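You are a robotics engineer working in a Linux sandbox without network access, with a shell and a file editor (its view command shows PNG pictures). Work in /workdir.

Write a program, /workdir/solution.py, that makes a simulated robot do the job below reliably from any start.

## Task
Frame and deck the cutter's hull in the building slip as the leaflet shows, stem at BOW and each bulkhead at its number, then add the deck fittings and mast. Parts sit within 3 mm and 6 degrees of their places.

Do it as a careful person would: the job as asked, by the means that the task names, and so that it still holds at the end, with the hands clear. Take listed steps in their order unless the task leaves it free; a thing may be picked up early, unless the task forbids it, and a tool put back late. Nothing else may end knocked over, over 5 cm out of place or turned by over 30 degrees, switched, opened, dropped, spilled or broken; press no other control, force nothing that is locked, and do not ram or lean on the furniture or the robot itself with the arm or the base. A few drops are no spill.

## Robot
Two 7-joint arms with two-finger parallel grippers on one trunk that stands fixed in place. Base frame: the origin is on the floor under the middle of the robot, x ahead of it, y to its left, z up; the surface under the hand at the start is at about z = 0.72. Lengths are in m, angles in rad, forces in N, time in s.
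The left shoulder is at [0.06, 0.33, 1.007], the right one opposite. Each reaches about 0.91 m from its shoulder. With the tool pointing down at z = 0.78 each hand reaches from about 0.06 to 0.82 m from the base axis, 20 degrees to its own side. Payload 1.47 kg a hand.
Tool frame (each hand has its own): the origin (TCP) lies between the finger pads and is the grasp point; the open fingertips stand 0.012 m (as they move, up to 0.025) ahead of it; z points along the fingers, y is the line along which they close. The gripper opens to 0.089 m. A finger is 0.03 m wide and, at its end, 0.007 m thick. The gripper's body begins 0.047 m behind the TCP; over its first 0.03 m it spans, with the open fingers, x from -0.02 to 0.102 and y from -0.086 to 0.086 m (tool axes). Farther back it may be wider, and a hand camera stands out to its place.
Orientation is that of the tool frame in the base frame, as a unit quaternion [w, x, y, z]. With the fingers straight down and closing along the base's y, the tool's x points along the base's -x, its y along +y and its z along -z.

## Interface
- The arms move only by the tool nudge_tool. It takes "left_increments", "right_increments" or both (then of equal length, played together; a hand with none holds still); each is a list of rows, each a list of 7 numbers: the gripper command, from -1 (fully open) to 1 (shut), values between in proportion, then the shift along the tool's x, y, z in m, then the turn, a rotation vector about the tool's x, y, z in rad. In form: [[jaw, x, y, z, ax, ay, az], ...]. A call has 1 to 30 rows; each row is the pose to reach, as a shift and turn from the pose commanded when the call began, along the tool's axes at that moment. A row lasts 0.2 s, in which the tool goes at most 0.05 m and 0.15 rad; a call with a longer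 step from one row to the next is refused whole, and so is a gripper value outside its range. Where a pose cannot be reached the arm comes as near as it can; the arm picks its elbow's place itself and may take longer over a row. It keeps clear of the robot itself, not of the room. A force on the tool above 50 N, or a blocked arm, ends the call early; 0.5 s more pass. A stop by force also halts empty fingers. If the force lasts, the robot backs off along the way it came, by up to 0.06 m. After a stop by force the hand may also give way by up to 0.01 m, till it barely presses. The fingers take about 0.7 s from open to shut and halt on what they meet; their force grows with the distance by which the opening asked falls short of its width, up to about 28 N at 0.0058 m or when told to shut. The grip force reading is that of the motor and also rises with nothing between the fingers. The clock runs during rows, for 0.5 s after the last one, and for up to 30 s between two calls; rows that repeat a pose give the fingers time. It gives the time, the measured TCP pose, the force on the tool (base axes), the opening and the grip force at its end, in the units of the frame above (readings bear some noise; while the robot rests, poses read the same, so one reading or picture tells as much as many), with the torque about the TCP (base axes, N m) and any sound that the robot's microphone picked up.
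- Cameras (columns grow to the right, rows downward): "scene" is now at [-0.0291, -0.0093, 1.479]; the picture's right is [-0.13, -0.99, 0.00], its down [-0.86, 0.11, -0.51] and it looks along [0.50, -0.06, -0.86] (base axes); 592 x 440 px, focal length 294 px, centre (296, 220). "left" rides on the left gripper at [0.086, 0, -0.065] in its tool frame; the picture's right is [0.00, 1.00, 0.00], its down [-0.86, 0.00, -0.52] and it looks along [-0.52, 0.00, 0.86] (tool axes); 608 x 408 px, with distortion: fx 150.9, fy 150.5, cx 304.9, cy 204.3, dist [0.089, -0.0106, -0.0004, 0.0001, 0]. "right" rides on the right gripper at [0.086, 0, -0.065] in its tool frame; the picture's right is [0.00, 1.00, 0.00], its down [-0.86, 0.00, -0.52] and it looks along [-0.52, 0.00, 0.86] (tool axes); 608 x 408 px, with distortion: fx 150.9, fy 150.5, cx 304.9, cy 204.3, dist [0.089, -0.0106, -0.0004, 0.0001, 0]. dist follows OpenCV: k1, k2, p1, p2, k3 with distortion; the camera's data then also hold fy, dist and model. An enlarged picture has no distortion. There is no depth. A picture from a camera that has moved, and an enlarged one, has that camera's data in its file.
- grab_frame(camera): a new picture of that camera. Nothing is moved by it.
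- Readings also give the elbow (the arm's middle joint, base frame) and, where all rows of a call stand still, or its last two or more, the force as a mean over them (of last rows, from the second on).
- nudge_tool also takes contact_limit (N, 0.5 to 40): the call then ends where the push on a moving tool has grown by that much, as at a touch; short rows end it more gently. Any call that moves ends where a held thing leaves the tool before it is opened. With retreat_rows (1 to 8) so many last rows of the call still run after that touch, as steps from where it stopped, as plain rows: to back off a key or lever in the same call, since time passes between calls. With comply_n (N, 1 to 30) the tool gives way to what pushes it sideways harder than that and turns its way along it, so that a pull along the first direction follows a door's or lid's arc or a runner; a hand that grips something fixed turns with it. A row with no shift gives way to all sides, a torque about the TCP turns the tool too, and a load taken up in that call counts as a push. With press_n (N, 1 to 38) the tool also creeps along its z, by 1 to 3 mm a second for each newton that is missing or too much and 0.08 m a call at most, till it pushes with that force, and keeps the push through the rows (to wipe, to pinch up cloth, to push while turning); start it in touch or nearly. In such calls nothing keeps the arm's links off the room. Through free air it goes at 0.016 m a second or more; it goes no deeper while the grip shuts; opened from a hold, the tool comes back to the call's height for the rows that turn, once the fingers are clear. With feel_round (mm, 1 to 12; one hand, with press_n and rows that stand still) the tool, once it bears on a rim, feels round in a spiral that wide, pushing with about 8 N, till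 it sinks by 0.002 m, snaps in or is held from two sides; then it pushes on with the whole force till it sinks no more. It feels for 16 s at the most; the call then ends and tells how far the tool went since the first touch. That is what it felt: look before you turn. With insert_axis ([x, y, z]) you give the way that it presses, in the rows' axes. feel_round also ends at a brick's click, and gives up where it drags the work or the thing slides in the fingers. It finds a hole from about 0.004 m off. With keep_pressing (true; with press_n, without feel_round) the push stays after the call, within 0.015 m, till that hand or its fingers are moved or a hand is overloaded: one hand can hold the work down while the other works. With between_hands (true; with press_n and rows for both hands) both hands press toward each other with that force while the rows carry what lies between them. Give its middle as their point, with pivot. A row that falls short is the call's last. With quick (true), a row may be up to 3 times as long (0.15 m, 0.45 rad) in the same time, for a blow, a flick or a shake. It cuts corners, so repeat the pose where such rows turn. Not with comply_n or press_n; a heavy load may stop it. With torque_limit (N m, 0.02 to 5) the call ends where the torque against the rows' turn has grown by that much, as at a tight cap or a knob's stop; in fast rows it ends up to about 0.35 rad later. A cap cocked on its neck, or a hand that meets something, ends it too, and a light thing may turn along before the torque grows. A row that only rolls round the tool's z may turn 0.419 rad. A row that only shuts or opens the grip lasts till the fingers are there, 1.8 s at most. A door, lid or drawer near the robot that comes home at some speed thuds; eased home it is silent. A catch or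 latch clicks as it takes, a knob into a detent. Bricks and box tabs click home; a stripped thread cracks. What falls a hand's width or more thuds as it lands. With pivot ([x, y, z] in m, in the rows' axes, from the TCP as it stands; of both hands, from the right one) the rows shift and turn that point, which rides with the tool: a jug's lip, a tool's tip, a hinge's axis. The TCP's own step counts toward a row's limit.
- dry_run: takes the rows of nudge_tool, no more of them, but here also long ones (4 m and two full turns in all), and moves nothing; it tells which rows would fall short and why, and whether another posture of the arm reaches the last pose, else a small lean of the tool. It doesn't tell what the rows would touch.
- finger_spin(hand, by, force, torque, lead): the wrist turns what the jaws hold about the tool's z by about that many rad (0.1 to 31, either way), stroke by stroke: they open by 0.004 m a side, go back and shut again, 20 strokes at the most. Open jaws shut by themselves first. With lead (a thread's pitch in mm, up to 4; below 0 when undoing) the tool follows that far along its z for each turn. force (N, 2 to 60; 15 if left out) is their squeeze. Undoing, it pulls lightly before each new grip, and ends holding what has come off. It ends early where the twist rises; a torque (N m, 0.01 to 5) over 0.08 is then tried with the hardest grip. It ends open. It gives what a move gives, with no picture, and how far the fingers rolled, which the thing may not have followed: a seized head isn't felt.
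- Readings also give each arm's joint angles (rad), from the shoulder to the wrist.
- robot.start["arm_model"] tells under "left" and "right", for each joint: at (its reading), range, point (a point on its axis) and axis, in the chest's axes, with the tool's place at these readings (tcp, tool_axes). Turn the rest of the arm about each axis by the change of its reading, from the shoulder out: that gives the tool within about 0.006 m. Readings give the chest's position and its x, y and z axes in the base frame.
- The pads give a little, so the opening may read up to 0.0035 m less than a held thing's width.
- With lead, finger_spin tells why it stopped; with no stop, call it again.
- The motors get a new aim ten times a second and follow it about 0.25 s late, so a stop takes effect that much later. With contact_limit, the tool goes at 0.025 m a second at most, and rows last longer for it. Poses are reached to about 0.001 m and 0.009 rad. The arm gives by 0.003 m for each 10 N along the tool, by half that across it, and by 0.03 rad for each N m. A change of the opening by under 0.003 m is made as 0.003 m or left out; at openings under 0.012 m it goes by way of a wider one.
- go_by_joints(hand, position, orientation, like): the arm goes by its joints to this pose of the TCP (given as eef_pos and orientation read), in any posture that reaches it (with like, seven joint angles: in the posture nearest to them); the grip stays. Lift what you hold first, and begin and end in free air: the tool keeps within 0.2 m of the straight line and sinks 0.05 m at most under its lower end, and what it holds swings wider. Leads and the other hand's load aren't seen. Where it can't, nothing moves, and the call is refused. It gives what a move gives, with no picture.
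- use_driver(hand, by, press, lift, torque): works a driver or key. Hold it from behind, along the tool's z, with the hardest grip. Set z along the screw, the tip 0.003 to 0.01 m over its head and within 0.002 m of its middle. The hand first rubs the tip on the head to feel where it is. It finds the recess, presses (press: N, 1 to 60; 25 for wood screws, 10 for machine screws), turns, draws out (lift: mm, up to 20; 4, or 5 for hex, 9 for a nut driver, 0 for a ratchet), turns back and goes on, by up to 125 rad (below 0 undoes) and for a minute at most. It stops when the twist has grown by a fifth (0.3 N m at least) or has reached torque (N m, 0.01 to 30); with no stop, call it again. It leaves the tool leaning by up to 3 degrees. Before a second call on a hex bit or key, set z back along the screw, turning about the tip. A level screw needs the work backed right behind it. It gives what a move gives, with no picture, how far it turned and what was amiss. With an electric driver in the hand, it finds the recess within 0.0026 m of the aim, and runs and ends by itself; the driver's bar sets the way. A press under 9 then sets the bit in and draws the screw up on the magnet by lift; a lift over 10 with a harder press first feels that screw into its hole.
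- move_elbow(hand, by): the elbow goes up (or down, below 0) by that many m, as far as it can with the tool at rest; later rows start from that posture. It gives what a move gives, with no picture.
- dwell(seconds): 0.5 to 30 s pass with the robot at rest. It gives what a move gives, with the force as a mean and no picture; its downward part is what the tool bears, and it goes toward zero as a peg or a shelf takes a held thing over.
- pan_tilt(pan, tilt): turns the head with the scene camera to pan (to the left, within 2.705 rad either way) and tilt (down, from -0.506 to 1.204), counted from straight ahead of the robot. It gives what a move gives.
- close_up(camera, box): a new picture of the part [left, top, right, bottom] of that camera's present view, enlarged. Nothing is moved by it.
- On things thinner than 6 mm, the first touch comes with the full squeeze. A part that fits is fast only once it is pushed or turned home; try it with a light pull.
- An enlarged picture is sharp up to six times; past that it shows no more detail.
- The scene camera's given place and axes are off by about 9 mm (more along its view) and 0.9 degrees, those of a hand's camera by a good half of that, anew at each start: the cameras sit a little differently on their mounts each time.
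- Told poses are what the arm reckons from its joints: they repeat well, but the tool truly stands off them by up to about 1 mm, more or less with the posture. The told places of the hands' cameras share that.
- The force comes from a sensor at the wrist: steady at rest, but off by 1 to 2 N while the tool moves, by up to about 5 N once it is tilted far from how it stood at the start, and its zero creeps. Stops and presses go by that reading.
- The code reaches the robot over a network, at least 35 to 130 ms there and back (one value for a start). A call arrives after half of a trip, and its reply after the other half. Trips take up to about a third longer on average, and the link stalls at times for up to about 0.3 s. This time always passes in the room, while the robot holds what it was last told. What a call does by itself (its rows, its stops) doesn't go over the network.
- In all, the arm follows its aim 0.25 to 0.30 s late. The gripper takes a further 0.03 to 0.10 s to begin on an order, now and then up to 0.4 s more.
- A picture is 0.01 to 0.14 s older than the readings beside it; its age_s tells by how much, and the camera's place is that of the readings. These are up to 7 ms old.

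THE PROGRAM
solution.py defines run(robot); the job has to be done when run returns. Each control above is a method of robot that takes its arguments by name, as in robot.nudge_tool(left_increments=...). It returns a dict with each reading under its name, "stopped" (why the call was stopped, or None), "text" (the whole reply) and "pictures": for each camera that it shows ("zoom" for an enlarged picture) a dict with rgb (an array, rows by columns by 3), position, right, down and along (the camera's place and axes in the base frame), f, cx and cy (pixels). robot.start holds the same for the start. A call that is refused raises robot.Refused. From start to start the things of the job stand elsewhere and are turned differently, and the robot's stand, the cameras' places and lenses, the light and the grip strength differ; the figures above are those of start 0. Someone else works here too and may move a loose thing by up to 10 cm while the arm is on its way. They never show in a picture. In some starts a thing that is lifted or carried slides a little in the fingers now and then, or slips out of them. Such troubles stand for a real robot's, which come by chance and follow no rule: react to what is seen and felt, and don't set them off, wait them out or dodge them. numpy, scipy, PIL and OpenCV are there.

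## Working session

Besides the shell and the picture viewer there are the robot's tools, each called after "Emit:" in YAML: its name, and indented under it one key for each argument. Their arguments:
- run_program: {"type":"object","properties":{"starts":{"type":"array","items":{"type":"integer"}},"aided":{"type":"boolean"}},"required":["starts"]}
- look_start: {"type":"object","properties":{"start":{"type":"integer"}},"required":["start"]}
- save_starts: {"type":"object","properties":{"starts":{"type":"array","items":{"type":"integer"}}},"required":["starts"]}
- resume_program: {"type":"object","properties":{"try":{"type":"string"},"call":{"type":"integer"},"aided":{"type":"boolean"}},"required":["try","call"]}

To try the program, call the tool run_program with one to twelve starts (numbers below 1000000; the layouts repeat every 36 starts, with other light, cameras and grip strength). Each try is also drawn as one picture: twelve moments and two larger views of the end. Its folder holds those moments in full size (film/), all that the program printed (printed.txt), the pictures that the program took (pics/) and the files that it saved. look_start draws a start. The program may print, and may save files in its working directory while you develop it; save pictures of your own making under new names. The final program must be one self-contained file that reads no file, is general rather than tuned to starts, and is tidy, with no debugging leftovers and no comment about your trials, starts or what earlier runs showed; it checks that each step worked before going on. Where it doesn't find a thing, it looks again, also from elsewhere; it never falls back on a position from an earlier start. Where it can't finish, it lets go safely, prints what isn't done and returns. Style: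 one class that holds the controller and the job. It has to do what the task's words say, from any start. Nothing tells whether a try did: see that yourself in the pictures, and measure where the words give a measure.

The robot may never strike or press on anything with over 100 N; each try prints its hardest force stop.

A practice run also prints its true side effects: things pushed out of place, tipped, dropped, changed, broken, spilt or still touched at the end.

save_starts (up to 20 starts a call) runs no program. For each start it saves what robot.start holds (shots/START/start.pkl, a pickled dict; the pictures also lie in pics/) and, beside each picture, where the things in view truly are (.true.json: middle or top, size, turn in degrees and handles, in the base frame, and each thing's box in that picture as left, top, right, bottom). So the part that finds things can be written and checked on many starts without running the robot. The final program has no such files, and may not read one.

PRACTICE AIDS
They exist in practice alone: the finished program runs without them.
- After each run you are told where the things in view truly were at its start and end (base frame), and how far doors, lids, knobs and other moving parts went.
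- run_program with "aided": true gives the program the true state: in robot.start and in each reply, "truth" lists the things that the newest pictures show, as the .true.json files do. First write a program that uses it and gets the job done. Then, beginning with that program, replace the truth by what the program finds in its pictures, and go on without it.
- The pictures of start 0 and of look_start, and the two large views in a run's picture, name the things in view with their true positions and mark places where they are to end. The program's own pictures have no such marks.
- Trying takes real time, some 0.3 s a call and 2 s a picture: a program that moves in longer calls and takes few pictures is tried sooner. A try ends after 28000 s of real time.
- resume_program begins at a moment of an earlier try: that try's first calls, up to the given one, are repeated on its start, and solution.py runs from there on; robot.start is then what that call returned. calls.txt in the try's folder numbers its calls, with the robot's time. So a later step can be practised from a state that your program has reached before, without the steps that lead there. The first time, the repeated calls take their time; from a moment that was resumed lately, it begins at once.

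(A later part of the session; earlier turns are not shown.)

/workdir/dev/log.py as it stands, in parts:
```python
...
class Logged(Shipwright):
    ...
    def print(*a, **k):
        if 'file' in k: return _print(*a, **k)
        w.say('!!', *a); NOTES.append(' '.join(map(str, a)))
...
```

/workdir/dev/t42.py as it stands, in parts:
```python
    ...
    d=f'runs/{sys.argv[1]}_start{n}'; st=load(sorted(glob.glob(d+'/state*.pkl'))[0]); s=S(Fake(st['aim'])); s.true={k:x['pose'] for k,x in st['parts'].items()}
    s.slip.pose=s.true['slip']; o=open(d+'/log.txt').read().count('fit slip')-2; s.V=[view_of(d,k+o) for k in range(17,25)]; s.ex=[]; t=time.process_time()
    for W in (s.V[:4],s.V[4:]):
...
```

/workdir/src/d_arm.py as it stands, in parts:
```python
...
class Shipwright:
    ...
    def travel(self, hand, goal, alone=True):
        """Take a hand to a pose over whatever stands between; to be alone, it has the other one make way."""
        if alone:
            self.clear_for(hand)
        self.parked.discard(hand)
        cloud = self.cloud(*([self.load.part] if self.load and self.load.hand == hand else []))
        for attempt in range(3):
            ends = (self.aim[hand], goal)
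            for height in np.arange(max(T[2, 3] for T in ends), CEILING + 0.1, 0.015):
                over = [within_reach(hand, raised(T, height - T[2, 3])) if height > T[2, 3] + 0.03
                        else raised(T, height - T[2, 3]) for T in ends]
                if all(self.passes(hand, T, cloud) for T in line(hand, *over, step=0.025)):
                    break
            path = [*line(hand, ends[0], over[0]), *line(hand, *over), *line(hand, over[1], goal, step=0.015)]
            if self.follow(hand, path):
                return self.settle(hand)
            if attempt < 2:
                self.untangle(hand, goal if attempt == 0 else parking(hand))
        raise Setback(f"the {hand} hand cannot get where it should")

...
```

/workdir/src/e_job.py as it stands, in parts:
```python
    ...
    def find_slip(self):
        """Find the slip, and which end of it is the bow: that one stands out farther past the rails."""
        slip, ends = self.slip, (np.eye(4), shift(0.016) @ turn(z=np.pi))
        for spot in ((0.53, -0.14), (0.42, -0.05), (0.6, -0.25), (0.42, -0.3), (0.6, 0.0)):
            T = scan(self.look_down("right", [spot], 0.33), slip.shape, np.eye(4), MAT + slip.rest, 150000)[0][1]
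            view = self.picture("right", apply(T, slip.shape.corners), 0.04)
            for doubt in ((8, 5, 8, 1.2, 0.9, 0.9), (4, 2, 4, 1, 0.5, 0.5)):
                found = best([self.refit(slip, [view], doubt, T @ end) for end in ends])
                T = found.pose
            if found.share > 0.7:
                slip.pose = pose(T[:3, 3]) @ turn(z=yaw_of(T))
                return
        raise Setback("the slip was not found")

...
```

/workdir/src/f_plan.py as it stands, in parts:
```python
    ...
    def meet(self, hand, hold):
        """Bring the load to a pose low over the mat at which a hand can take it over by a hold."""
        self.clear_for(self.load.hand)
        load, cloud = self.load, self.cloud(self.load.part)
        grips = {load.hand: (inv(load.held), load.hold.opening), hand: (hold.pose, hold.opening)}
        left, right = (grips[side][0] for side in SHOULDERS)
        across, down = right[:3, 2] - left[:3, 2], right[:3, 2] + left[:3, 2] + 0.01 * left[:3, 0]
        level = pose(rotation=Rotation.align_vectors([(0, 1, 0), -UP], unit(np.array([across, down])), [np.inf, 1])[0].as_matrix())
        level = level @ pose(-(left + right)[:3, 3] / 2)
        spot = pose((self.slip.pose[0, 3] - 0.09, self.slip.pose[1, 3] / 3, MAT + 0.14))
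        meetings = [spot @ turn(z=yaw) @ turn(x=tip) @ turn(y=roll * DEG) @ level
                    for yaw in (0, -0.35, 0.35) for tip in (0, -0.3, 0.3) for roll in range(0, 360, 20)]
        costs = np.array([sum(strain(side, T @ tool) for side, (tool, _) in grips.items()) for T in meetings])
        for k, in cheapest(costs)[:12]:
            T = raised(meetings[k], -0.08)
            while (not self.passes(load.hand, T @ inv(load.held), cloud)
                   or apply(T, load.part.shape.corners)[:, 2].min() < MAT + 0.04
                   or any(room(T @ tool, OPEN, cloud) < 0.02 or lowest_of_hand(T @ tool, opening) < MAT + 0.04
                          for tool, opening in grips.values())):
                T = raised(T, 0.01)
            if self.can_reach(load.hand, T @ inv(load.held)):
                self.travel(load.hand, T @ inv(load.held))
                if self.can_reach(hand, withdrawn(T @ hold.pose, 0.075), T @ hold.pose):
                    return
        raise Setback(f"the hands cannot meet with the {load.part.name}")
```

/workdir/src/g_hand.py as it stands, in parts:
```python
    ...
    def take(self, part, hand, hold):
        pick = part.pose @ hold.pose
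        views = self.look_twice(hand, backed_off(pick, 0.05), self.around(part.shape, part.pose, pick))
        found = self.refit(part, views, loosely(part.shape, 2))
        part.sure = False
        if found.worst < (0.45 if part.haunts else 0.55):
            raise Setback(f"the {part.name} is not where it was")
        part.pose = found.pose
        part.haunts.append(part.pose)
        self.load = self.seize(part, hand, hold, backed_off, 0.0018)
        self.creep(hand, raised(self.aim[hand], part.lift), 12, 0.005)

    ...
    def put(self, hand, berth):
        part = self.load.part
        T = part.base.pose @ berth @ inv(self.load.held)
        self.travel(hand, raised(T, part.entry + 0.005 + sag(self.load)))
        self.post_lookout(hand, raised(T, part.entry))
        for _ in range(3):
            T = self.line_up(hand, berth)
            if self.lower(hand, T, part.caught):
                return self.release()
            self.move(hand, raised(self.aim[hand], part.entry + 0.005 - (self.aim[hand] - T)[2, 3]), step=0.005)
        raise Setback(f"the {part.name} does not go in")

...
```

Emit:
run_program:
  starts: [1,2,4,5,6,7,10,11,13,14,16,35]
  aided: true

```text
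start 1: the program ran to its end; ended at 5564 s after 2590 calls; force stops 0; side effects: none; picture: runs/027_start1/film.png
truly, at the start (base frame, m): false keel middle [0.548, -0.205, 0.77], turned -90.0 degrees; bulkhead middle [0.388, 0.145, 0.756], turned 0.0 degrees; bulkhead middle [0.524, 0.145, 0.756], turned 0.0 degrees; bulkhead middle [0.286, 0.145, 0.756], turned 0.0 degrees; bulkhead middle [0.456, 0.145, 0.756], turned 0.0 degrees; bulkhead middle [0.558, 0.145, 0.756], turned 0.0 degrees; bulkhead middle [0.354, 0.145, 0.756], turned 0.0 degrees; bulkhead middle [0.49, 0.145, 0.756], turned 0.0 degrees; bulkhead middle [0.32, 0.145, 0.756], turned 0.0 degrees; bulkhead middle [0.422, 0.145, 0.756], turned 0.0 degrees; transom middle [0.515, 0.043, 0.756], turned -90.0 degrees; deck stringer middle [0.358, -0.132, 0.742], turned -90.0 degrees; deck stringer middle [0.32, -0.132, 0.742], turned -90.0 degrees; aft deck middle [0.307, -0.403, 0.743], turned -90.0 degrees; fore deck middle [0.462, -0.562, 0.743], turned 0.0 degrees; skylight middle [0.244, -0.044, 0.74], turned 103.0 degrees
truly, at the end (base frame, m): false keel middle [0.45, -0.205, 0.786], turned -90.0 degrees; bulkhead middle [0.324, -0.31, 0.731], turned 28.0 degrees; bulkhead middle [0.451, -0.314, 0.788], turned -90.0 degrees; bulkhead middle [0.404, -0.212, 0.747], turned 180.0 degrees; bulkhead middle [0.45, -0.238, 0.788], turned 90.0 degrees; bulkhead middle [0.45, -0.2, 0.788], turned -93.0 degrees; bulkhead middle [0.45, -0.162, 0.788], turned 90.0 degrees; bulkhead middle [0.504, -0.087, 0.745], turned -180.0 degrees; bulkhead middle [0.297, -0.171, 0.731], turned 162.0 degrees; bulkhead middle [0.45, -0.048, 0.788], turned -90.0 degrees; transom middle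 [0.45, -0.022, 0.788], turned -90.0 degrees; deck stringer middle [0.47, -0.199, 0.81], turned -90.0 degrees; deck stringer middle [0.43, -0.199, 0.81], turned -90.0 degrees; aft deck middle [0.45, -0.09, 0.817], turned -90.0 degrees; fore deck middle [0.45, -0.274, 0.817], turned -90.0 degrees; skylight middle [0.451, -0.072, 0.826], turned 90.0 degrees
drops 16 lost ['bulkhead 1', 'bulkhead 3', 'bulkhead 7', 'bulkhead 8', 'mast']
done 15 calls 2590 time 5564.2 cpu 1495

start 2: the program ran to its end; ended at 4533 s after 2157 calls; force stops 1, the hardest at 50 N; side effects: none; picture: runs/027_start2/film.png
truly, at the start (base frame, m): false keel middle [0.548, -0.155, 0.77], turned -90.0 degrees; bulkhead middle [0.388, 0.195, 0.756], turned 0.0 degrees; bulkhead middle [0.524, 0.195, 0.756], turned 0.0 degrees; bulkhead middle [0.286, 0.195, 0.756], turned 0.0 degrees; bulkhead middle [0.456, 0.195, 0.756], turned 0.0 degrees; bulkhead middle [0.558, 0.195, 0.756], turned 0.0 degrees; bulkhead middle [0.354, 0.195, 0.756], turned 0.0 degrees; bulkhead middle [0.49, 0.195, 0.756], turned 0.0 degrees; bulkhead middle [0.32, 0.195, 0.756], turned 0.0 degrees; bulkhead middle [0.422, 0.195, 0.756], turned 0.0 degrees; transom middle [0.515, 0.093, 0.756], turned -90.0 degrees; deck stringer middle [0.358, -0.082, 0.742], turned -90.0 degrees; deck stringer middle [0.32, -0.082, 0.742], turned -90.0 degrees; aft deck middle [0.307, -0.353, 0.743], turned -90.0 degrees; fore deck middle [0.462, -0.512, 0.743], turned 0.0 degrees; skylight middle [0.266, -0.14, 0.74], turned 65.0 degrees
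truly, at the end (base frame, m): false keel middle [0.45, -0.156, 0.786], turned -90.0 degrees; bulkhead middle [0.417, -0.131, 0.748], turned 0.0 degrees; bulkhead middle [0.516, 0.103, 0.756], turned -99.0 degrees; bulkhead middle [0.45, -0.227, 0.788], turned -90.0 degrees; bulkhead middle [0.45, -0.189, 0.788], turned -90.0 degrees; bulkhead middle [0.506, -0.133, 0.743], turned 180.0 degrees; bulkhead middle [0.391, 0.051, 0.742], turned 2.0 degrees; bulkhead middle [0.45, -0.075, 0.788], turned -90.0 degrees; bulkhead middle [0.45, -0.037, 0.788], turned -90.0 degrees; bulkhead middle [0.45, 0.001, 0.788], turned -90.0 degrees; transom middle [0.515, 0.091, 0.756], turned -90.0 degrees; deck stringer middle [0.43, -0.15, 0.81], turned -90.0 degrees; deck stringer middle [0.47, -0.15, 0.81], turned -90.0 degrees; aft deck middle [0.45, -0.041, 0.817], turned -90.0 degrees; fore deck middle [0.45, -0.224, 0.817], turned -90.0 degrees; skylight middle [0.45, -0.023, 0.826], turned 90.0 degrees
drops 9 lost ['bulkhead 1', 'bulkhead 2', 'bulkhead 5', 'bulkhead 6', 'transom']
done 15 calls 2157 time 4532.8 cpu 1057

start 4: the program ran to its end; ended at 3122 s after 1688 calls; force stops 0; side effects: none; picture: runs/027_start4/film.png
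truly, at the start (base frame, m): false keel middle [0.598, -0.105, 0.77], turned -90.0 degrees; bulkhead middle [0.438, 0.245, 0.756], turned 0.0 degrees; bulkhead middle [0.574, 0.245, 0.756], turned 0.0 degrees; bulkhead middle [0.336, 0.245, 0.756], turned 0.0 degrees; bulkhead middle [0.506, 0.245, 0.756], turned 0.0 degrees; bulkhead middle [0.608, 0.245, 0.756], turned 0.0 degrees; bulkhead middle [0.404, 0.245, 0.756], turned 0.0 degrees; bulkhead middle [0.54, 0.245, 0.756], turned 0.0 degrees; bulkhead middle [0.37, 0.245, 0.756], turned 0.0 degrees; bulkhead middle [0.472, 0.245, 0.756], turned 0.0 degrees; transom middle [0.565, 0.143, 0.756], turned -90.0 degrees; deck stringer middle [0.408, -0.032, 0.742], turned -90.0 degrees; deck stringer middle [0.37, -0.032, 0.742], turned -90.0 degrees; aft deck middle [0.357, -0.303, 0.743], turned -90.0 degrees; fore deck middle [0.512, -0.462, 0.743], turned 0.0 degrees; skylight middle [0.333, -0.06, 0.74], turned 177.0 degrees
truly, at the end (base frame, m): false keel middle [0.5, -0.105, 0.786], turned -90.0 degrees; bulkhead middle [0.5, -0.252, 0.788], turned -90.0 degrees; bulkhead middle [0.5, -0.214, 0.788], turned -90.0 degrees; bulkhead middle [0.5, -0.176, 0.788], turned -92.0 degrees; bulkhead middle [0.5, -0.138, 0.788], turned -90.0 degrees; bulkhead middle [0.5, -0.1, 0.788], turned -90.0 degrees; bulkhead middle [0.5, -0.062, 0.788], turned -90.0 degrees; bulkhead middle [0.5, -0.024, 0.788], turned -90.0 degrees; bulkhead middle [0.5, 0.014, 0.788], turned -90.0 degrees; bulkhead middle [0.5, 0.052, 0.788], turned -90.0 degrees; transom middle [0.5, 0.078, 0.788], turned -90.0 degrees; deck stringer middle [0.48, -0.099, 0.81], turned -90.0 degrees; deck stringer middle [0.52, -0.099, 0.81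], turned -90.0 degrees; aft deck middle [0.5, 0.009, 0.817], turned -90.0 degrees; fore deck middle [0.5, -0.175, 0.817], turned -90.0 degrees; skylight middle [0.5, 0.027, 0.826], turned 90.0 degrees
drops 11 lost []
done 20 calls 1688 time 3121.7 cpu 643

start 5: the program ran to its end; ended at 727 s after 328 calls; force stops 0; side effects: none; picture: runs/027_start5/film.png
truly, at the start (base frame, m): false keel middle [0.548, -0.255, 0.77], turned -90.0 degrees; bulkhead middle [0.388, 0.095, 0.756], turned 0.0 degrees; bulkhead middle [0.524, 0.095, 0.756], turned 0.0 degrees; bulkhead middle [0.286, 0.095, 0.756], turned 0.0 degrees; bulkhead middle [0.456, 0.095, 0.756], turned 0.0 degrees; bulkhead middle [0.558, 0.095, 0.756], turned 0.0 degrees; bulkhead middle [0.354, 0.095, 0.756], turned 0.0 degrees; bulkhead middle [0.49, 0.095, 0.756], turned 0.0 degrees; bulkhead middle [0.32, 0.095, 0.756], turned 0.0 degrees; bulkhead middle [0.422, 0.095, 0.756], turned 0.0 degrees; transom middle [0.515, -0.007, 0.756], turned -90.0 degrees; deck stringer middle [0.358, -0.182, 0.742], turned -90.0 degrees; deck stringer middle [0.32, -0.182, 0.742], turned -90.0 degrees; aft deck middle [0.307, -0.453, 0.743], turned -90.0 degrees; fore deck middle [0.462, -0.612, 0.743], turned 0.0 degrees; skylight middle [0.229, -0.12, 0.736], turned -102.0 degrees
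truly, at the end (base frame, m): false keel middle [0.487, -0.254, 0.755], turned -90.0 degrees; bulkhead middle [0.388, 0.095, 0.756], turned 0.0 degrees; bulkhead middle [0.524, 0.095, 0.756], turned 0.0 degrees; bulkhead middle [0.286, 0.095, 0.756], turned 0.0 degrees; bulkhead middle [0.456, 0.095, 0.756], turned 0.0 degrees; bulkhead middle [0.558, 0.095, 0.756], turned 0.0 degrees; bulkhead middle [0.354, 0.095, 0.756], turned 0.0 degrees; bulkhead middle [0.49, 0.095, 0.756], turned 0.0 degrees; bulkhead middle [0.32, 0.095, 0.756], turned 0.0 degrees; bulkhead middle [0.422, 0.095, 0.756], turned 0.0 degrees; transom middle [0.515, -0.007, 0.756], turned -90.0 degrees; deck stringer middle [0.358, -0.182, 0.742], turned -90.0 degrees; deck stringer middle [0.32, -0.182, 0.742], turned -90.0 degrees; aft deck middle [0.307, -0.453, 0.743], turned -90.0 degrees; fore deck middle [0.462, -0.612, 0.743], turned 0.0 degrees; skylight middle [0.229, -0.12, 0.736], turned -102.0 degrees
e keel. Setback: the fingers did not get to the keel. Setback: the fingers did not get to the keel. ^^^^^^^^^^^^^^^^^^^^^^^^^^^^^^^^^^^^^^^^^^^^^^^^^^^^^^^^^^^^^^^^^^^^^^^^^^^^^^^^^^^^^^^^
  File "solution.py", line 1882, in <lambda>
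    hand, hold = min(product(SHOULDERS, stem_holds()), key=lambda grip: strain(grip[0], keel.pose @ grip[1].pose))
                                                                                        ~~~~~~~~~~^~~~~~~~~~~~~~
ValueError: matmul: Input operand 0 does not have enough dimensions (has 0, gufunc core with signature (n?,k),(k,m?)->(n?,m?) requires 1)

done 0 calls 328 time 726.7 cpu 243

start 6: the program ran to its end; ended at 7484 s after 4246 calls; force stops 0; side effects: none; picture: runs/027_start6/film.png
truly, at the start (base frame, m): false keel middle [0.648, -0.155, 0.77], turned -90.0 degrees; bulkhead middle [0.488, 0.195, 0.756], turned 0.0 degrees; bulkhead middle [0.624, 0.195, 0.756], turned 0.0 degrees; bulkhead middle [0.386, 0.195, 0.756], turned 0.0 degrees; bulkhead middle [0.556, 0.195, 0.756], turned 0.0 degrees; bulkhead middle [0.658, 0.195, 0.756], turned 0.0 degrees; bulkhead middle [0.454, 0.195, 0.756], turned 0.0 degrees; bulkhead middle [0.59, 0.195, 0.756], turned 0.0 degrees; bulkhead middle [0.42, 0.195, 0.756], turned 0.0 degrees; bulkhead middle [0.522, 0.195, 0.756], turned 0.0 degrees; transom middle [0.615, 0.093, 0.756], turned -90.0 degrees; deck stringer middle [0.458, -0.082, 0.742], turned -90.0 degrees; deck stringer middle [0.42, -0.082, 0.742], turned -90.0 degrees; aft deck middle [0.407, -0.353, 0.743], turned -90.0 degrees; fore deck middle [0.562, -0.512, 0.743], turned 0.0 degrees; skylight middle [0.342, 0.011, 0.74], turned -179.0 degrees
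truly, at the end (base frame, m): false keel middle [0.524, -0.122, 0.786], turned -89.0 degrees; bulkhead middle [0.434, -0.244, 0.731], turned -146.0 degrees; bulkhead middle [0.527, -0.231, 0.788], turned -89.0 degrees; bulkhead middle [0.526, -0.193, 0.788], turned -84.0 degrees; bulkhead middle [0.525, -0.155, 0.788], turned -87.0 degrees; bulkhead middle [0.524, -0.117, 0.788], turned -89.0 degrees; bulkhead middle [0.523, -0.079, 0.788], turned -89.0 degrees; bulkhead middle [0.522, -0.041, 0.788], turned -89.0 degrees; bulkhead middle [0.398, 0.115, 0.731], turned 16.0 degrees; bulkhead middle [0.63, 0.001, 0.731], turned -163.0 degrees; transom middle [0.586, 0.057, 0.758], turned -89.0 degrees; deck stringer middle [0.337, -0.028, 0.736], turned 8.0 degrees; deck stringer middle [0.608, -0.139, 0.732], turned -86.0 degrees; aft deck middle [0.42, -0.296, 0.743], turned -73.0 degrees; fore deck middle [0.551, -0.224, 0.823], turned -87.0 degrees; skylight middle [0.322, 0.008, 0.74], turned -178.0 degrees
drops 11 lost ['bulkhead 1', 'bulkhead 8', 'bulkhead 9', 'transom', 'port stringer', 'starboard stringer', 'aft deck', 'fore deck']
done 7 calls 4246 time 7483.5 cpu 1279

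start 7: the program ran to its end; ended at 3371 s after 1814 calls; force stops 0; side effects: none; picture: runs/027_start7/film.png
truly, at the start (base frame, m): false keel middle [0.598, -0.055, 0.77], turned -90.0 degrees; bulkhead middle [0.438, 0.295, 0.756], turned 0.0 degrees; bulkhead middle [0.574, 0.295, 0.756], turned 0.0 degrees; bulkhead middle [0.336, 0.295, 0.756], turned 0.0 degrees; bulkhead middle [0.506, 0.295, 0.756], turned 0.0 degrees; bulkhead middle [0.608, 0.295, 0.756], turned 0.0 degrees; bulkhead middle [0.404, 0.295, 0.756], turned 0.0 degrees; bulkhead middle [0.54, 0.295, 0.756], turned 0.0 degrees; bulkhead middle [0.37, 0.295, 0.756], turned 0.0 degrees; bulkhead middle [0.472, 0.295, 0.756], turned 0.0 degrees; transom middle [0.565, 0.193, 0.756], turned -90.0 degrees; deck stringer middle [0.408, 0.018, 0.742], turned -90.0 degrees; deck stringer middle [0.37, 0.018, 0.742], turned -90.0 degrees; aft deck middle [0.357, -0.253, 0.743], turned -90.0 degrees; fore deck middle [0.512, -0.412, 0.743], turned 0.0 degrees; skylight middle [0.292, 0.29, 0.74], turned 13.0 degrees
truly, at the end (base frame, m): false keel middle [0.5, -0.055, 0.786], turned -90.0 degrees; bulkhead middle [0.5, -0.202, 0.788], turned -90.0 degrees; bulkhead middle [0.5, -0.164, 0.788], turned -90.0 degrees; bulkhead middle [0.5, -0.126, 0.788], turned -90.0 degrees; bulkhead middle [0.5, -0.088, 0.788], turned 90.0 degrees; bulkhead middle [0.5, -0.05, 0.788], turned -90.0 degrees; bulkhead middle [0.5, -0.012, 0.788], turned 90.0 degrees; bulkhead middle [0.5, 0.026, 0.788], turned -90.0 degrees; bulkhead middle [0.5, 0.064, 0.788], turned -90.0 degrees; bulkhead middle [0.5, 0.102, 0.788], turned 90.0 degrees; transom middle [0.5, 0.128, 0.788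], turned -91.0 degrees; deck stringer middle [0.52, -0.05, 0.81], turned -90.0 degrees; deck stringer middle [0.48, -0.05, 0.81], turned -90.0 degrees; aft deck middle [0.501, 0.059, 0.817], turned -90.0 degrees; fore deck middle [0.5, -0.124, 0.817], turned -90.0 degrees; skylight middle [0.501, 0.078, 0.826], turned 90.0 degrees
drops 8 lost []
done 20 calls 1814 time 3370.5 cpu 668

start 10: the program ran to its end; ended at 9991 s after 4848 calls; force stops 0; side effects: cutter skylight on the floor; picture: runs/027_start10/film.png
truly, at the start (base frame, m): false keel middle [0.548, -0.155, 0.77], turned -90.0 degrees; bulkhead middle [0.388, 0.195, 0.756], turned 0.0 degrees; bulkhead middle [0.524, 0.195, 0.756], turned 0.0 degrees; bulkhead middle [0.286, 0.195, 0.756], turned 0.0 degrees; bulkhead middle [0.456, 0.195, 0.756], turned 0.0 degrees; bulkhead middle [0.558, 0.195, 0.756], turned 0.0 degrees; bulkhead middle [0.354, 0.195, 0.756], turned 0.0 degrees; bulkhead middle [0.49, 0.195, 0.756], turned 0.0 degrees; bulkhead middle [0.32, 0.195, 0.756], turned 0.0 degrees; bulkhead middle [0.422, 0.195, 0.756], turned 0.0 degrees; transom middle [0.515, 0.093, 0.756], turned -90.0 degrees; deck stringer middle [0.358, -0.082, 0.742], turned -90.0 degrees; deck stringer middle [0.32, -0.082, 0.742], turned -90.0 degrees; aft deck middle [0.307, -0.353, 0.743], turned -90.0 degrees; fore deck middle [0.462, -0.512, 0.743], turned 0.0 degrees; skylight middle [0.245, 0.093, 0.74], turned -176.0 degrees
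truly, at the end (base frame, m): false keel middle [0.457, -0.154, 0.786], turned -92.0 degrees; bulkhead middle [0.452, -0.3, 0.788], turned -92.0 degrees; bulkhead middle [0.48, 0.149, 0.741], turned -95.0 degrees; bulkhead middle [0.379, -0.066, 0.731], turned -2.0 degrees; bulkhead middle [0.455, -0.186, 0.788], turned -92.0 degrees; bulkhead middle [0.457, -0.148, 0.788], turned -92.0 degrees; bulkhead middle [0.272, -0.037, 0.731], turned -2.0 degrees; bulkhead middle [0.459, -0.073, 0.788], turned -92.0 degrees; bulkhead middle [0.46, -0.035, 0.788], turned -92.0 degrees; bulkhead middle [0.461, 0.003, 0.788], turned -92.0 degrees; transom middle [0.371, 0.06, 0.731], turned 0.0 degrees; deck stringer middle [0.436, -0.146, 0.81], turned -92.0 degrees; deck stringer middle [0.477, -0.149, 0.81], turned -92.0 degrees; aft deck middle [0.46, -0.039, 0.817], turned -92.0 degrees; fore deck middle [0.45, -0.223, 0.821], turned -89.0 degrees; skylight middle [0.437, 0.128, 0.011], turned -48.0 degrees
drops 11 lost ['bulkhead 2', 'bulkhead 3', 'bulkhead 6', 'bulkhead 7', 'bulkhead 8', 'bulkhead 9', 'transom', 'fore deck', 'skylight']
done 8 calls 4848 time 9991.3 cpu 2773

start 11: the program ran to its end; ended at 3795 s after 1874 calls; force stops 0; side effects: none; picture: runs/027_start11/film.png
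truly, at the start (base frame, m): false keel middle [0.598, -0.105, 0.77], turned -90.0 degrees; bulkhead middle [0.438, 0.245, 0.756], turned 0.0 degrees; bulkhead middle [0.574, 0.245, 0.756], turned 0.0 degrees; bulkhead middle [0.336, 0.245, 0.756], turned 0.0 degrees; bulkhead middle [0.506, 0.245, 0.756], turned 0.0 degrees; bulkhead middle [0.608, 0.245, 0.756], turned 0.0 degrees; bulkhead middle [0.404, 0.245, 0.756], turned 0.0 degrees; bulkhead middle [0.54, 0.245, 0.756], turned 0.0 degrees; bulkhead middle [0.37, 0.245, 0.756], turned 0.0 degrees; bulkhead middle [0.472, 0.245, 0.756], turned 0.0 degrees; transom middle [0.565, 0.143, 0.756], turned -90.0 degrees; deck stringer middle [0.408, -0.032, 0.742], turned -90.0 degrees; deck stringer middle [0.37, -0.032, 0.742], turned -90.0 degrees; aft deck middle [0.357, -0.303, 0.743], turned -90.0 degrees; fore deck middle [0.512, -0.462, 0.743], turned 0.0 degrees; skylight middle [0.296, 0.216, 0.74], turned -13.0 degrees
truly, at the end (base frame, m): false keel middle [0.5, -0.105, 0.786], turned -90.0 degrees; bulkhead middle [0.5, -0.252, 0.788], turned -90.0 degrees; bulkhead middle [0.5, -0.214, 0.788], turned -90.0 degrees; bulkhead middle [0.5, -0.176, 0.788], turned -90.0 degrees; bulkhead middle [0.5, -0.138, 0.788], turned -91.0 degrees; bulkhead middle [0.5, -0.1, 0.788], turned -91.0 degrees; bulkhead middle [0.421, 0.198, 0.739], turned 62.0 degrees; bulkhead middle [0.5, -0.024, 0.788], turned -90.0 degrees; bulkhead middle [0.5, 0.014, 0.788], turned -90.0 degrees; bulkhead middle [0.5, 0.052, 0.788], turned -90.0 degrees; transom middle [0.5, 0.077, 0.788], turned -90.0 degrees; deck stringer middle [0.48, -0.1, 0.81], turned -90.0 degrees; deck stringer middle [0.434, -0.003, 0.732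], turned -92.0 degrees; aft deck middle [0.5, 0.009, 0.817], turned -90.0 degrees; fore deck middle [0.5, -0.175, 0.817], turned -90.0 degrees; skylight middle [0.5, 0.028, 0.826], turned 90.0 degrees
drops 12 lost ['bulkhead 6', 'port stringer']
done 18 calls 1874 time 3795.3 cpu 807

start 13: the program ran to its end; ended at 6452 s after 2865 calls; force stops 0; side effects: none; picture: runs/027_start13/film.png
truly, at the start (base frame, m): false keel middle [0.548, -0.105, 0.77], turned -90.0 degrees; bulkhead middle [0.388, 0.245, 0.756], turned 0.0 degrees; bulkhead middle [0.524, 0.245, 0.756], turned 0.0 degrees; bulkhead middle [0.286, 0.245, 0.756], turned 0.0 degrees; bulkhead middle [0.456, 0.245, 0.756], turned 0.0 degrees; bulkhead middle [0.558, 0.245, 0.756], turned 0.0 degrees; bulkhead middle [0.354, 0.245, 0.756], turned 0.0 degrees; bulkhead middle [0.49, 0.245, 0.756], turned 0.0 degrees; bulkhead middle [0.32, 0.245, 0.756], turned 0.0 degrees; bulkhead middle [0.422, 0.245, 0.756], turned 0.0 degrees; transom middle [0.515, 0.143, 0.756], turned -90.0 degrees; deck stringer middle [0.358, -0.032, 0.742], turned -90.0 degrees; deck stringer middle [0.32, -0.032, 0.742], turned -90.0 degrees; aft deck middle [0.307, -0.303, 0.743], turned -90.0 degrees; fore deck middle [0.462, -0.462, 0.743], turned 0.0 degrees; skylight middle [0.231, -0.097, 0.736], turned -3.0 degrees
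truly, at the end (base frame, m): false keel middle [0.45, -0.106, 0.786], turned -90.0 degrees; bulkhead middle [0.378, -0.224, 0.731], turned 3.0 degrees; bulkhead middle [0.45, -0.215, 0.788], turned -95.0 degrees; bulkhead middle [0.45, -0.177, 0.788], turned -90.0 degrees; bulkhead middle [0.45, -0.139, 0.788], turned -90.0 degrees; bulkhead middle [0.45, -0.101, 0.788], turned -90.0 degrees; bulkhead middle [0.45, -0.063, 0.788], turned -90.0 degrees; bulkhead middle [0.45, -0.025, 0.788], turned -91.0 degrees; bulkhead middle [0.45, 0.013, 0.788], turned -90.0 degrees; bulkhead middle [0.45, 0.051, 0.788], turned -90.0 degrees; transom middle [0.45, 0.077, 0.788], turned -90.0 degrees; deck stringer middle [0.43, -0.098, 0.81], turned -90.0 degrees; deck stringer middle [0.47, -0.101, 0.81], turned -90.0 degrees; aft deck middle [0.45, 0.009, 0.817], turned -90.0 degrees; fore deck middle [0.45, -0.175, 0.817], turned -90.0 degrees; skylight middle [0.45, 0.027, 0.826], turned 90.0 degrees
drops 14 lost ['bulkhead 1', 'windlass', 'mast']
done 17 calls 2865 time 6451.9 cpu 2053

start 14: the program ran to its end; ended at 3607 s after 1861 calls; force stops 0; side effects: none; picture: runs/027_start14/film.png
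truly, at the start (base frame, m): false keel middle [0.548, -0.055, 0.77], turned -90.0 degrees; bulkhead middle [0.388, 0.295, 0.756], turned 0.0 degrees; bulkhead middle [0.524, 0.295, 0.756], turned 0.0 degrees; bulkhead middle [0.286, 0.295, 0.756], turned 0.0 degrees; bulkhead middle [0.456, 0.295, 0.756], turned 0.0 degrees; bulkhead middle [0.558, 0.295, 0.756], turned 0.0 degrees; bulkhead middle [0.354, 0.295, 0.756], turned 0.0 degrees; bulkhead middle [0.49, 0.295, 0.756], turned 0.0 degrees; bulkhead middle [0.32, 0.295, 0.756], turned 0.0 degrees; bulkhead middle [0.422, 0.295, 0.756], turned 0.0 degrees; transom middle [0.515, 0.193, 0.756], turned -90.0 degrees; deck stringer middle [0.358, 0.018, 0.742], turned -90.0 degrees; deck stringer middle [0.32, 0.018, 0.742], turned -90.0 degrees; aft deck middle [0.307, -0.253, 0.743], turned -90.0 degrees; fore deck middle [0.462, -0.412, 0.743], turned 0.0 degrees; skylight middle [0.241, 0.037, 0.74], turned 95.0 degrees
truly, at the end (base frame, m): false keel middle [0.45, -0.055, 0.786], turned -90.0 degrees; bulkhead middle [0.45, -0.202, 0.788], turned -90.0 degrees; bulkhead middle [0.495, 0.107, 0.748], turned 180.0 degrees; bulkhead middle [0.45, -0.088, 0.788], turned -90.0 degrees; bulkhead middle [0.45, -0.049, 0.788], turned -90.0 degrees; bulkhead middle [0.45, 0.026, 0.788], turned -90.0 degrees; bulkhead middle [0.45, 0.102, 0.788], turned -90.0 degrees; transom middle [0.471, 0.169, 0.743], turned -97.0 degrees; aft deck middle [0.45, 0.06, 0.817], turned -90.0 degrees; fore deck middle [0.45, -0.124, 0.817], turned -90.0 degrees; skylight middle [0.45, 0.079, 0.826], turned -90.0 degrees; companion hatch middle [0.45, 0.03, 0.828], turned 91.0 degrees; hatch grating middle [0.45, -0.055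, 0.823], turned -90.0 degrees; windlass middle [0.45, -0.173, 0.829], turned 90.0 degrees; lower mast middle [0.45, -0.107, 0.865], turned -32.0 degrees
drops 14 lost ['bulkhead 2', 'transom']
done 18 calls 1861 time 3606.5 cpu 794

start 16: the program ran to its end; ended at 767 s after 367 calls; force stops 0; side effects: none; picture: runs/027_start16/film.png
truly, at the start (base frame, m): false keel middle [0.648, -0.155, 0.77], turned -90.0 degrees; bulkhead middle [0.488, 0.195, 0.756], turned 0.0 degrees; bulkhead middle [0.624, 0.195, 0.756], turned 0.0 degrees; bulkhead middle [0.386, 0.195, 0.756], turned 0.0 degrees; bulkhead middle [0.556, 0.195, 0.756], turned 0.0 degrees; bulkhead middle [0.658, 0.195, 0.756], turned 0.0 degrees; bulkhead middle [0.454, 0.195, 0.756], turned 0.0 degrees; bulkhead middle [0.59, 0.195, 0.756], turned 0.0 degrees; bulkhead middle [0.42, 0.195, 0.756], turned 0.0 degrees; bulkhead middle [0.522, 0.195, 0.756], turned 0.0 degrees; transom middle [0.615, 0.093, 0.756], turned -90.0 degrees; deck stringer middle [0.458, -0.082, 0.742], turned -90.0 degrees; deck stringer middle [0.42, -0.082, 0.742], turned -90.0 degrees; aft deck middle [0.407, -0.353, 0.743], turned -90.0 degrees; fore deck middle [0.562, -0.512, 0.743], turned 0.0 degrees; skylight middle [0.33, -0.018, 0.737], turned -34.0 degrees
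truly, at the end (base frame, m): false keel middle [0.589, -0.154, 0.754], turned -90.0 degrees; bulkhead middle [0.488, 0.195, 0.756], turned 0.0 degrees; bulkhead middle [0.624, 0.195, 0.756], turned 0.0 degrees; bulkhead middle [0.386, 0.195, 0.756], turned 0.0 degrees; bulkhead middle [0.556, 0.195, 0.756], turned 0.0 degrees; bulkhead middle [0.658, 0.195, 0.756], turned 0.0 degrees; bulkhead middle [0.454, 0.195, 0.756], turned 0.0 degrees; bulkhead middle [0.59, 0.195, 0.756], turned 0.0 degrees; bulkhead middle [0.42, 0.195, 0.756], turned 0.0 degrees; bulkhead middle [0.522, 0.195, 0.756], turned 0.0 degrees; transom middle [0.615, 0.093, 0.756], turned -90.0 degrees; deck stringer middle [0.458, -0.082, 0.742], turned -90.0 degrees; deck stringer middle [0.42, -0.082, 0.742], turned -90.0 degrees; aft deck middle [0.407, -0.353, 0.743], turned -90.0 degrees; fore deck middle [0.562, -0.512, 0.743], turned 0.0 degrees; skylight middle [0.33, -0.019, 0.737], turned -34.0 degrees
e keel. Setback: the fingers did not get to the keel. Setback: the fingers did not get to the keel. ^^^^^^^^^^^^^^^^^^^^^^^^^^^^^^^^^^^^^^^^^^^^^^^^^^^^^^^^^^^^^^^^^^^^^^^^^^^^^^^^^^^^^^^^
  File "solution.py", line 1882, in <lambda>
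    hand, hold = min(product(SHOULDERS, stem_holds()), key=lambda grip: strain(grip[0], keel.pose @ grip[1].pose))
                                                                                        ~~~~~~~~~~^~~~~~~~~~~~~~
ValueError: matmul: Input operand 0 does not have enough dimensions (has 0, gufunc core with signature (n?,k),(k,m?)->(n?,m?) requires 1)

done 0 calls 367 time 766.5 cpu 259

start 35: the program ran to its end; ended at 2844 s after 1602 calls; force stops 0; side effects: none; picture: runs/027_start35/film.png
truly, at the start (base frame, m): false keel middle [0.548, -0.055, 0.77], turned -90.0 degrees; bulkhead middle [0.388, 0.295, 0.756], turned 0.0 degrees; bulkhead middle [0.524, 0.295, 0.756], turned 0.0 degrees; bulkhead middle [0.286, 0.295, 0.756], turned 0.0 degrees; bulkhead middle [0.456, 0.295, 0.756], turned 0.0 degrees; bulkhead middle [0.558, 0.295, 0.756], turned 0.0 degrees; bulkhead middle [0.354, 0.295, 0.756], turned 0.0 degrees; bulkhead middle [0.49, 0.295, 0.756], turned 0.0 degrees; bulkhead middle [0.32, 0.295, 0.756], turned 0.0 degrees; bulkhead middle [0.422, 0.295, 0.756], turned 0.0 degrees; transom middle [0.515, 0.193, 0.756], turned -90.0 degrees; deck stringer middle [0.358, 0.018, 0.742], turned -90.0 degrees; deck stringer middle [0.32, 0.018, 0.742], turned -90.0 degrees; aft deck middle [0.307, -0.253, 0.743], turned -90.0 degrees; fore deck middle [0.462, -0.412, 0.743], turned 0.0 degrees; skylight middle [0.229, 0.148, 0.735], turned -91.0 degrees
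truly, at the end (base frame, m): false keel middle [0.45, -0.055, 0.786], turned -90.0 degrees; bulkhead middle [0.45, -0.202, 0.788], turned -90.0 degrees; bulkhead middle [0.45, -0.165, 0.788], turned -90.0 degrees; bulkhead middle [0.45, -0.127, 0.788], turned -90.0 degrees; bulkhead middle [0.45, -0.089, 0.788], turned -90.0 degrees; bulkhead middle [0.45, -0.051, 0.788], turned -90.0 degrees; bulkhead middle [0.45, -0.012, 0.788], turned -90.0 degrees; bulkhead middle [0.45, 0.025, 0.788], turned -90.0 degrees; bulkhead middle [0.45, 0.064, 0.788], turned -90.0 degrees; bulkhead middle [0.45, 0.102, 0.788], turned -90.0 degrees; transom middle [0.45, 0.127, 0.788], turned -90.0 degrees; deck stringer middle [0.43, -0.05, 0.81], turned -90.0 degrees; deck stringer middle [0.47, -0.05, 0.81], turned -90.0 degrees; aft deck middle [0.45, 0.06, 0.817], turned -90.0 degrees; fore deck middle [0.45, -0.124, 0.817], turned -90.0 degrees; skylight middle [0.45, 0.078, 0.826], turned -90.0 degrees
drops 9 lost []
done 20 calls 1602 time 2844.3 cpu 509
```

```bash
cd /workdir; cat > dev/t49.py <<'E'
# t49.py run : one line for each dropped part
import sys,glob,re
for d in sorted(glob.glob('/workdir/runs/%s_start*'%sys.argv[1]),key=lambda s:int(s.split('start')[1])):
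    cur=None; rec={}
    for l in open(d+'/log.txt'):
        m=re.match(r'\s*(\d+)\s+[\d.]+\s+(.*)',l)
        if not m: continue
        t=m[2]
        if t.startswith('====='): cur=t[6:].split('[')[0].strip(); rec.setdefault(cur,[]); continue
        if cur is None: continue
        k={'DROP':'*','NOPLAN':'n','DRAG':'D','MEET':'h','LOST':' LOST'}.get(t.split()[0])
        if t.startswith('CHECK'): k='+' if 'True' in t else 'x'
        if t.startswith('!!'):
            k=next((c for w,c in (('slipped','s'),('turned','t'),('not get to','g'),('not close','c'),('not found','?'),('no way','N'),('not go in','i'),('not where','w'),('cannot meet','M'),('cannot get','R')) if w in t),'!')
        if k: rec[cur].append(k)
    print(d.split('_')[-1],'; '.join('%s %s'%(k.replace('bulkhead ','b').replace(' stringer','')[:5],''.join(v).replace('*s','*')) for k,v in rec.items() if ''.join(v) not in('+','')))
E
python3 dev/t49.py 027
```

```text
start1 keel *h+; b1 *nDnDnDnDnD LOST; b2 *+; b3 *nDnDnDnDnD LOST; b4 *nDnDh+; b5 *h+; b6 *nDhh+; b7 *ggggg LOST; b8 *nDnDnDnDnD LOST; trans *h+; port wh+; starb wg*+; aft d *+; fore  *+; windl *+; grati *sh+; mast *nDgggg LOST
start2 b1 *nDnDnDnDnD LOST; b2 *nDnDnDhcc LOST; b5 sggggg LOST; b6 *nDnDnDnDnD LOST; b8 *h+; b9 *+; trans cccccc LOST; port s+; starb *h+; aft d *s+; grati *+; skyli *+
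start4 keel *h+; b3 *+; b4 *+; b7 *nDnDh+; b9 *+; starb *+; aft d *+; fore  *nD+; grati *+; skyli *+; compa w+; mast *h+
start5 keel *nDgggg LOST; true  !
start6 keel *h+; b1 *nDgggg LOST; b2 *nDh+; b3 *h+; b4 *+; b6 *+; b8 *nDnDnDnDc LOST; b9 wiixhxhx LOST; trans w*nDhxhxhx LOST; port c*hxxxx LOST; starb gxixchi LOST; aft d *ggiig LOST; fore  *nDxxxx LOST
start7 b4 *h+; b5 *h+; b6 *h+; b9 *h+; port *nDh+; starb w*+; fore  *+; skyli *+
start10 keel x+; b1 *h+; b2 *nDnDhcnDnD LOST; b3 *nDnDnDnDnD LOST; b5 *x+; b6 *nDnDnDnDnD LOST; b7 xxxxxx LOST; b8 xxxxxx LOST; b9 *?xxxx LOST; trans *cxxxs LOST; port w*h+; starb w*+; aft d x+; fore  *xxxix LOST; skyli w????? LOST; compa wg*+
start11 b1 *+; b4 *+; b6 *nDnDnDnDnD LOST; b7 *nDh+; b8 *+; b9 *+; port *nDnDnDnDnD LOST; aft d *+; fore  *+; skyli *+; compa *+; mast *+
start13 b1 *snDnDnDnD LOST; b2 *h+; b3 *h+; b5 *nDh+; b6 *+; b8 *+; b9 *+; starb *+; aft d *+; fore  *+; windl *????? LOST; grati *+; skyli *h+; mast w*nDnDnDg LOST
start14 keel *+; b2 *nDnDnDnDnD LOST; b5 *h+; b6 *h+; b7 *h+; b9 *+; trans *nDnDnDnDnD LOST; port *+; starb *+; aft d *+; windl *hh+; grati *+; skyli *+; compa *+
start16 keel *ggggg LOST; true  !
start35 keel *+; b6 *h+; b8 *h+; b9 *w+; starb x+; aft d *+; fore  *+; windl *+; compa *h+; mast *+
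```

```bash
cd /workdir; ls; cat mk.sh; wc -l src/*; python3 dev/t49.py 027
```

```text
dev
mk.sh
mont.py
pics
runs
shots
solution.py
src
start0
tab.py
#!/bin/bash
cd /workdir; cat src/[a-z]_*.py "$@" > solution.py; python3 -c "import ast;ast.parse(open('solution.py').read())"
  223 src/a_geom.py
  437 src/b_kit.py
  213 src/c_vision.py
  258 src/c_with_scan.py
  215 src/d_arm.py
  203 src/e_job.py
  140 src/f_plan.py
  268 src/g_hand.py
 1957 total
start1 keel *h+; b1 *nDnDnDnDnD LOST; b2 *+; b3 *nDnDnDnDnD LOST; b4 *nDnDh+; b5 *h+; b6 *nDhh+; b7 *ggggg LOST; b8 *nDnDnDnDnD LOST; trans *h+; port wh+; starb wg*+; aft d *+; fore  *+; windl *+; grati *sh+; mast *nDgggg LOST
start2 b1 *nDnDnDnDnD LOST; b2 *nDnDnDhcc LOST; b5 sggggg LOST; b6 *nDnDnDnDnD LOST; b8 *h+; b9 *+; trans cccccc LOST; port s+; starb *h+; aft d *s+; grati *+; skyli *+
start4 keel *h+; b3 *+; b4 *+; b7 *nDnDh+; b9 *+; starb *+; aft d *+; fore  *nD+; grati *+; skyli *+; compa w+; mast *h+
start5 keel *nDgggg LOST; true  !
start6 keel *h+; b1 *nDgggg LOST; b2 *nDh+; b3 *h+; b4 *+; b6 *+; b8 *nDnDnDnDc LOST; b9 wiixhxhx LOST; trans w*nDhxhxhx LOST; port c*hxxxx LOST; starb gxixchi LOST; aft d *ggiig LOST; fore  *nDxxxx LOST
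start7 b4 *h+; b5 *h+; b6 *h+; b9 *h+; port *nDh+; starb w*+; fore  *+; skyli *+
start10 keel x+; b1 *h+; b2 *nDnDhcnDnD LOST; b3 *nDnDnDnDnD LOST; b5 *x+; b6 *nDnDnDnDnD LOST; b7 xxxxxx LOST; b8 xxxxxx LOST; b9 *?xxxx LOST; trans *cxxxs LOST; port w*h+; starb w*+; aft d x+; fore  *xxxix LOST; skyli w????? LOST; compa wg*+
start11 b1 *+; b4 *+; b6 *nDnDnDnDnD LOST; b7 *nDh+; b8 *+; b9 *+; port *nDnDnDnDnD LOST; aft d *+; fore  *+; skyli *+; compa *+; mast *+
start13 b1 *snDnDnDnD LOST; b2 *h+; b3 *h+; b5 *nDh+; b6 *+; b8 *+; b9 *+; starb *+; aft d *+; fore  *+; windl *????? LOST; grati *+; skyli *h+; mast w*nDnDnDg LOST
start14 keel *+; b2 *nDnDnDnDnD LOST; b5 *h+; b6 *h+; b7 *h+; b9 *+; trans *nDnDnDnDnD LOST; port *+; starb *+; aft d *+; windl *hh+; grati *+; skyli *+; compa *+
start16 keel *ggggg LOST; true  !
start35 keel *+; b6 *h+; b8 *h+; b9 *w+; starb x+; aft d *+; fore  *+; windl *+; compa *h+; mast *+
```

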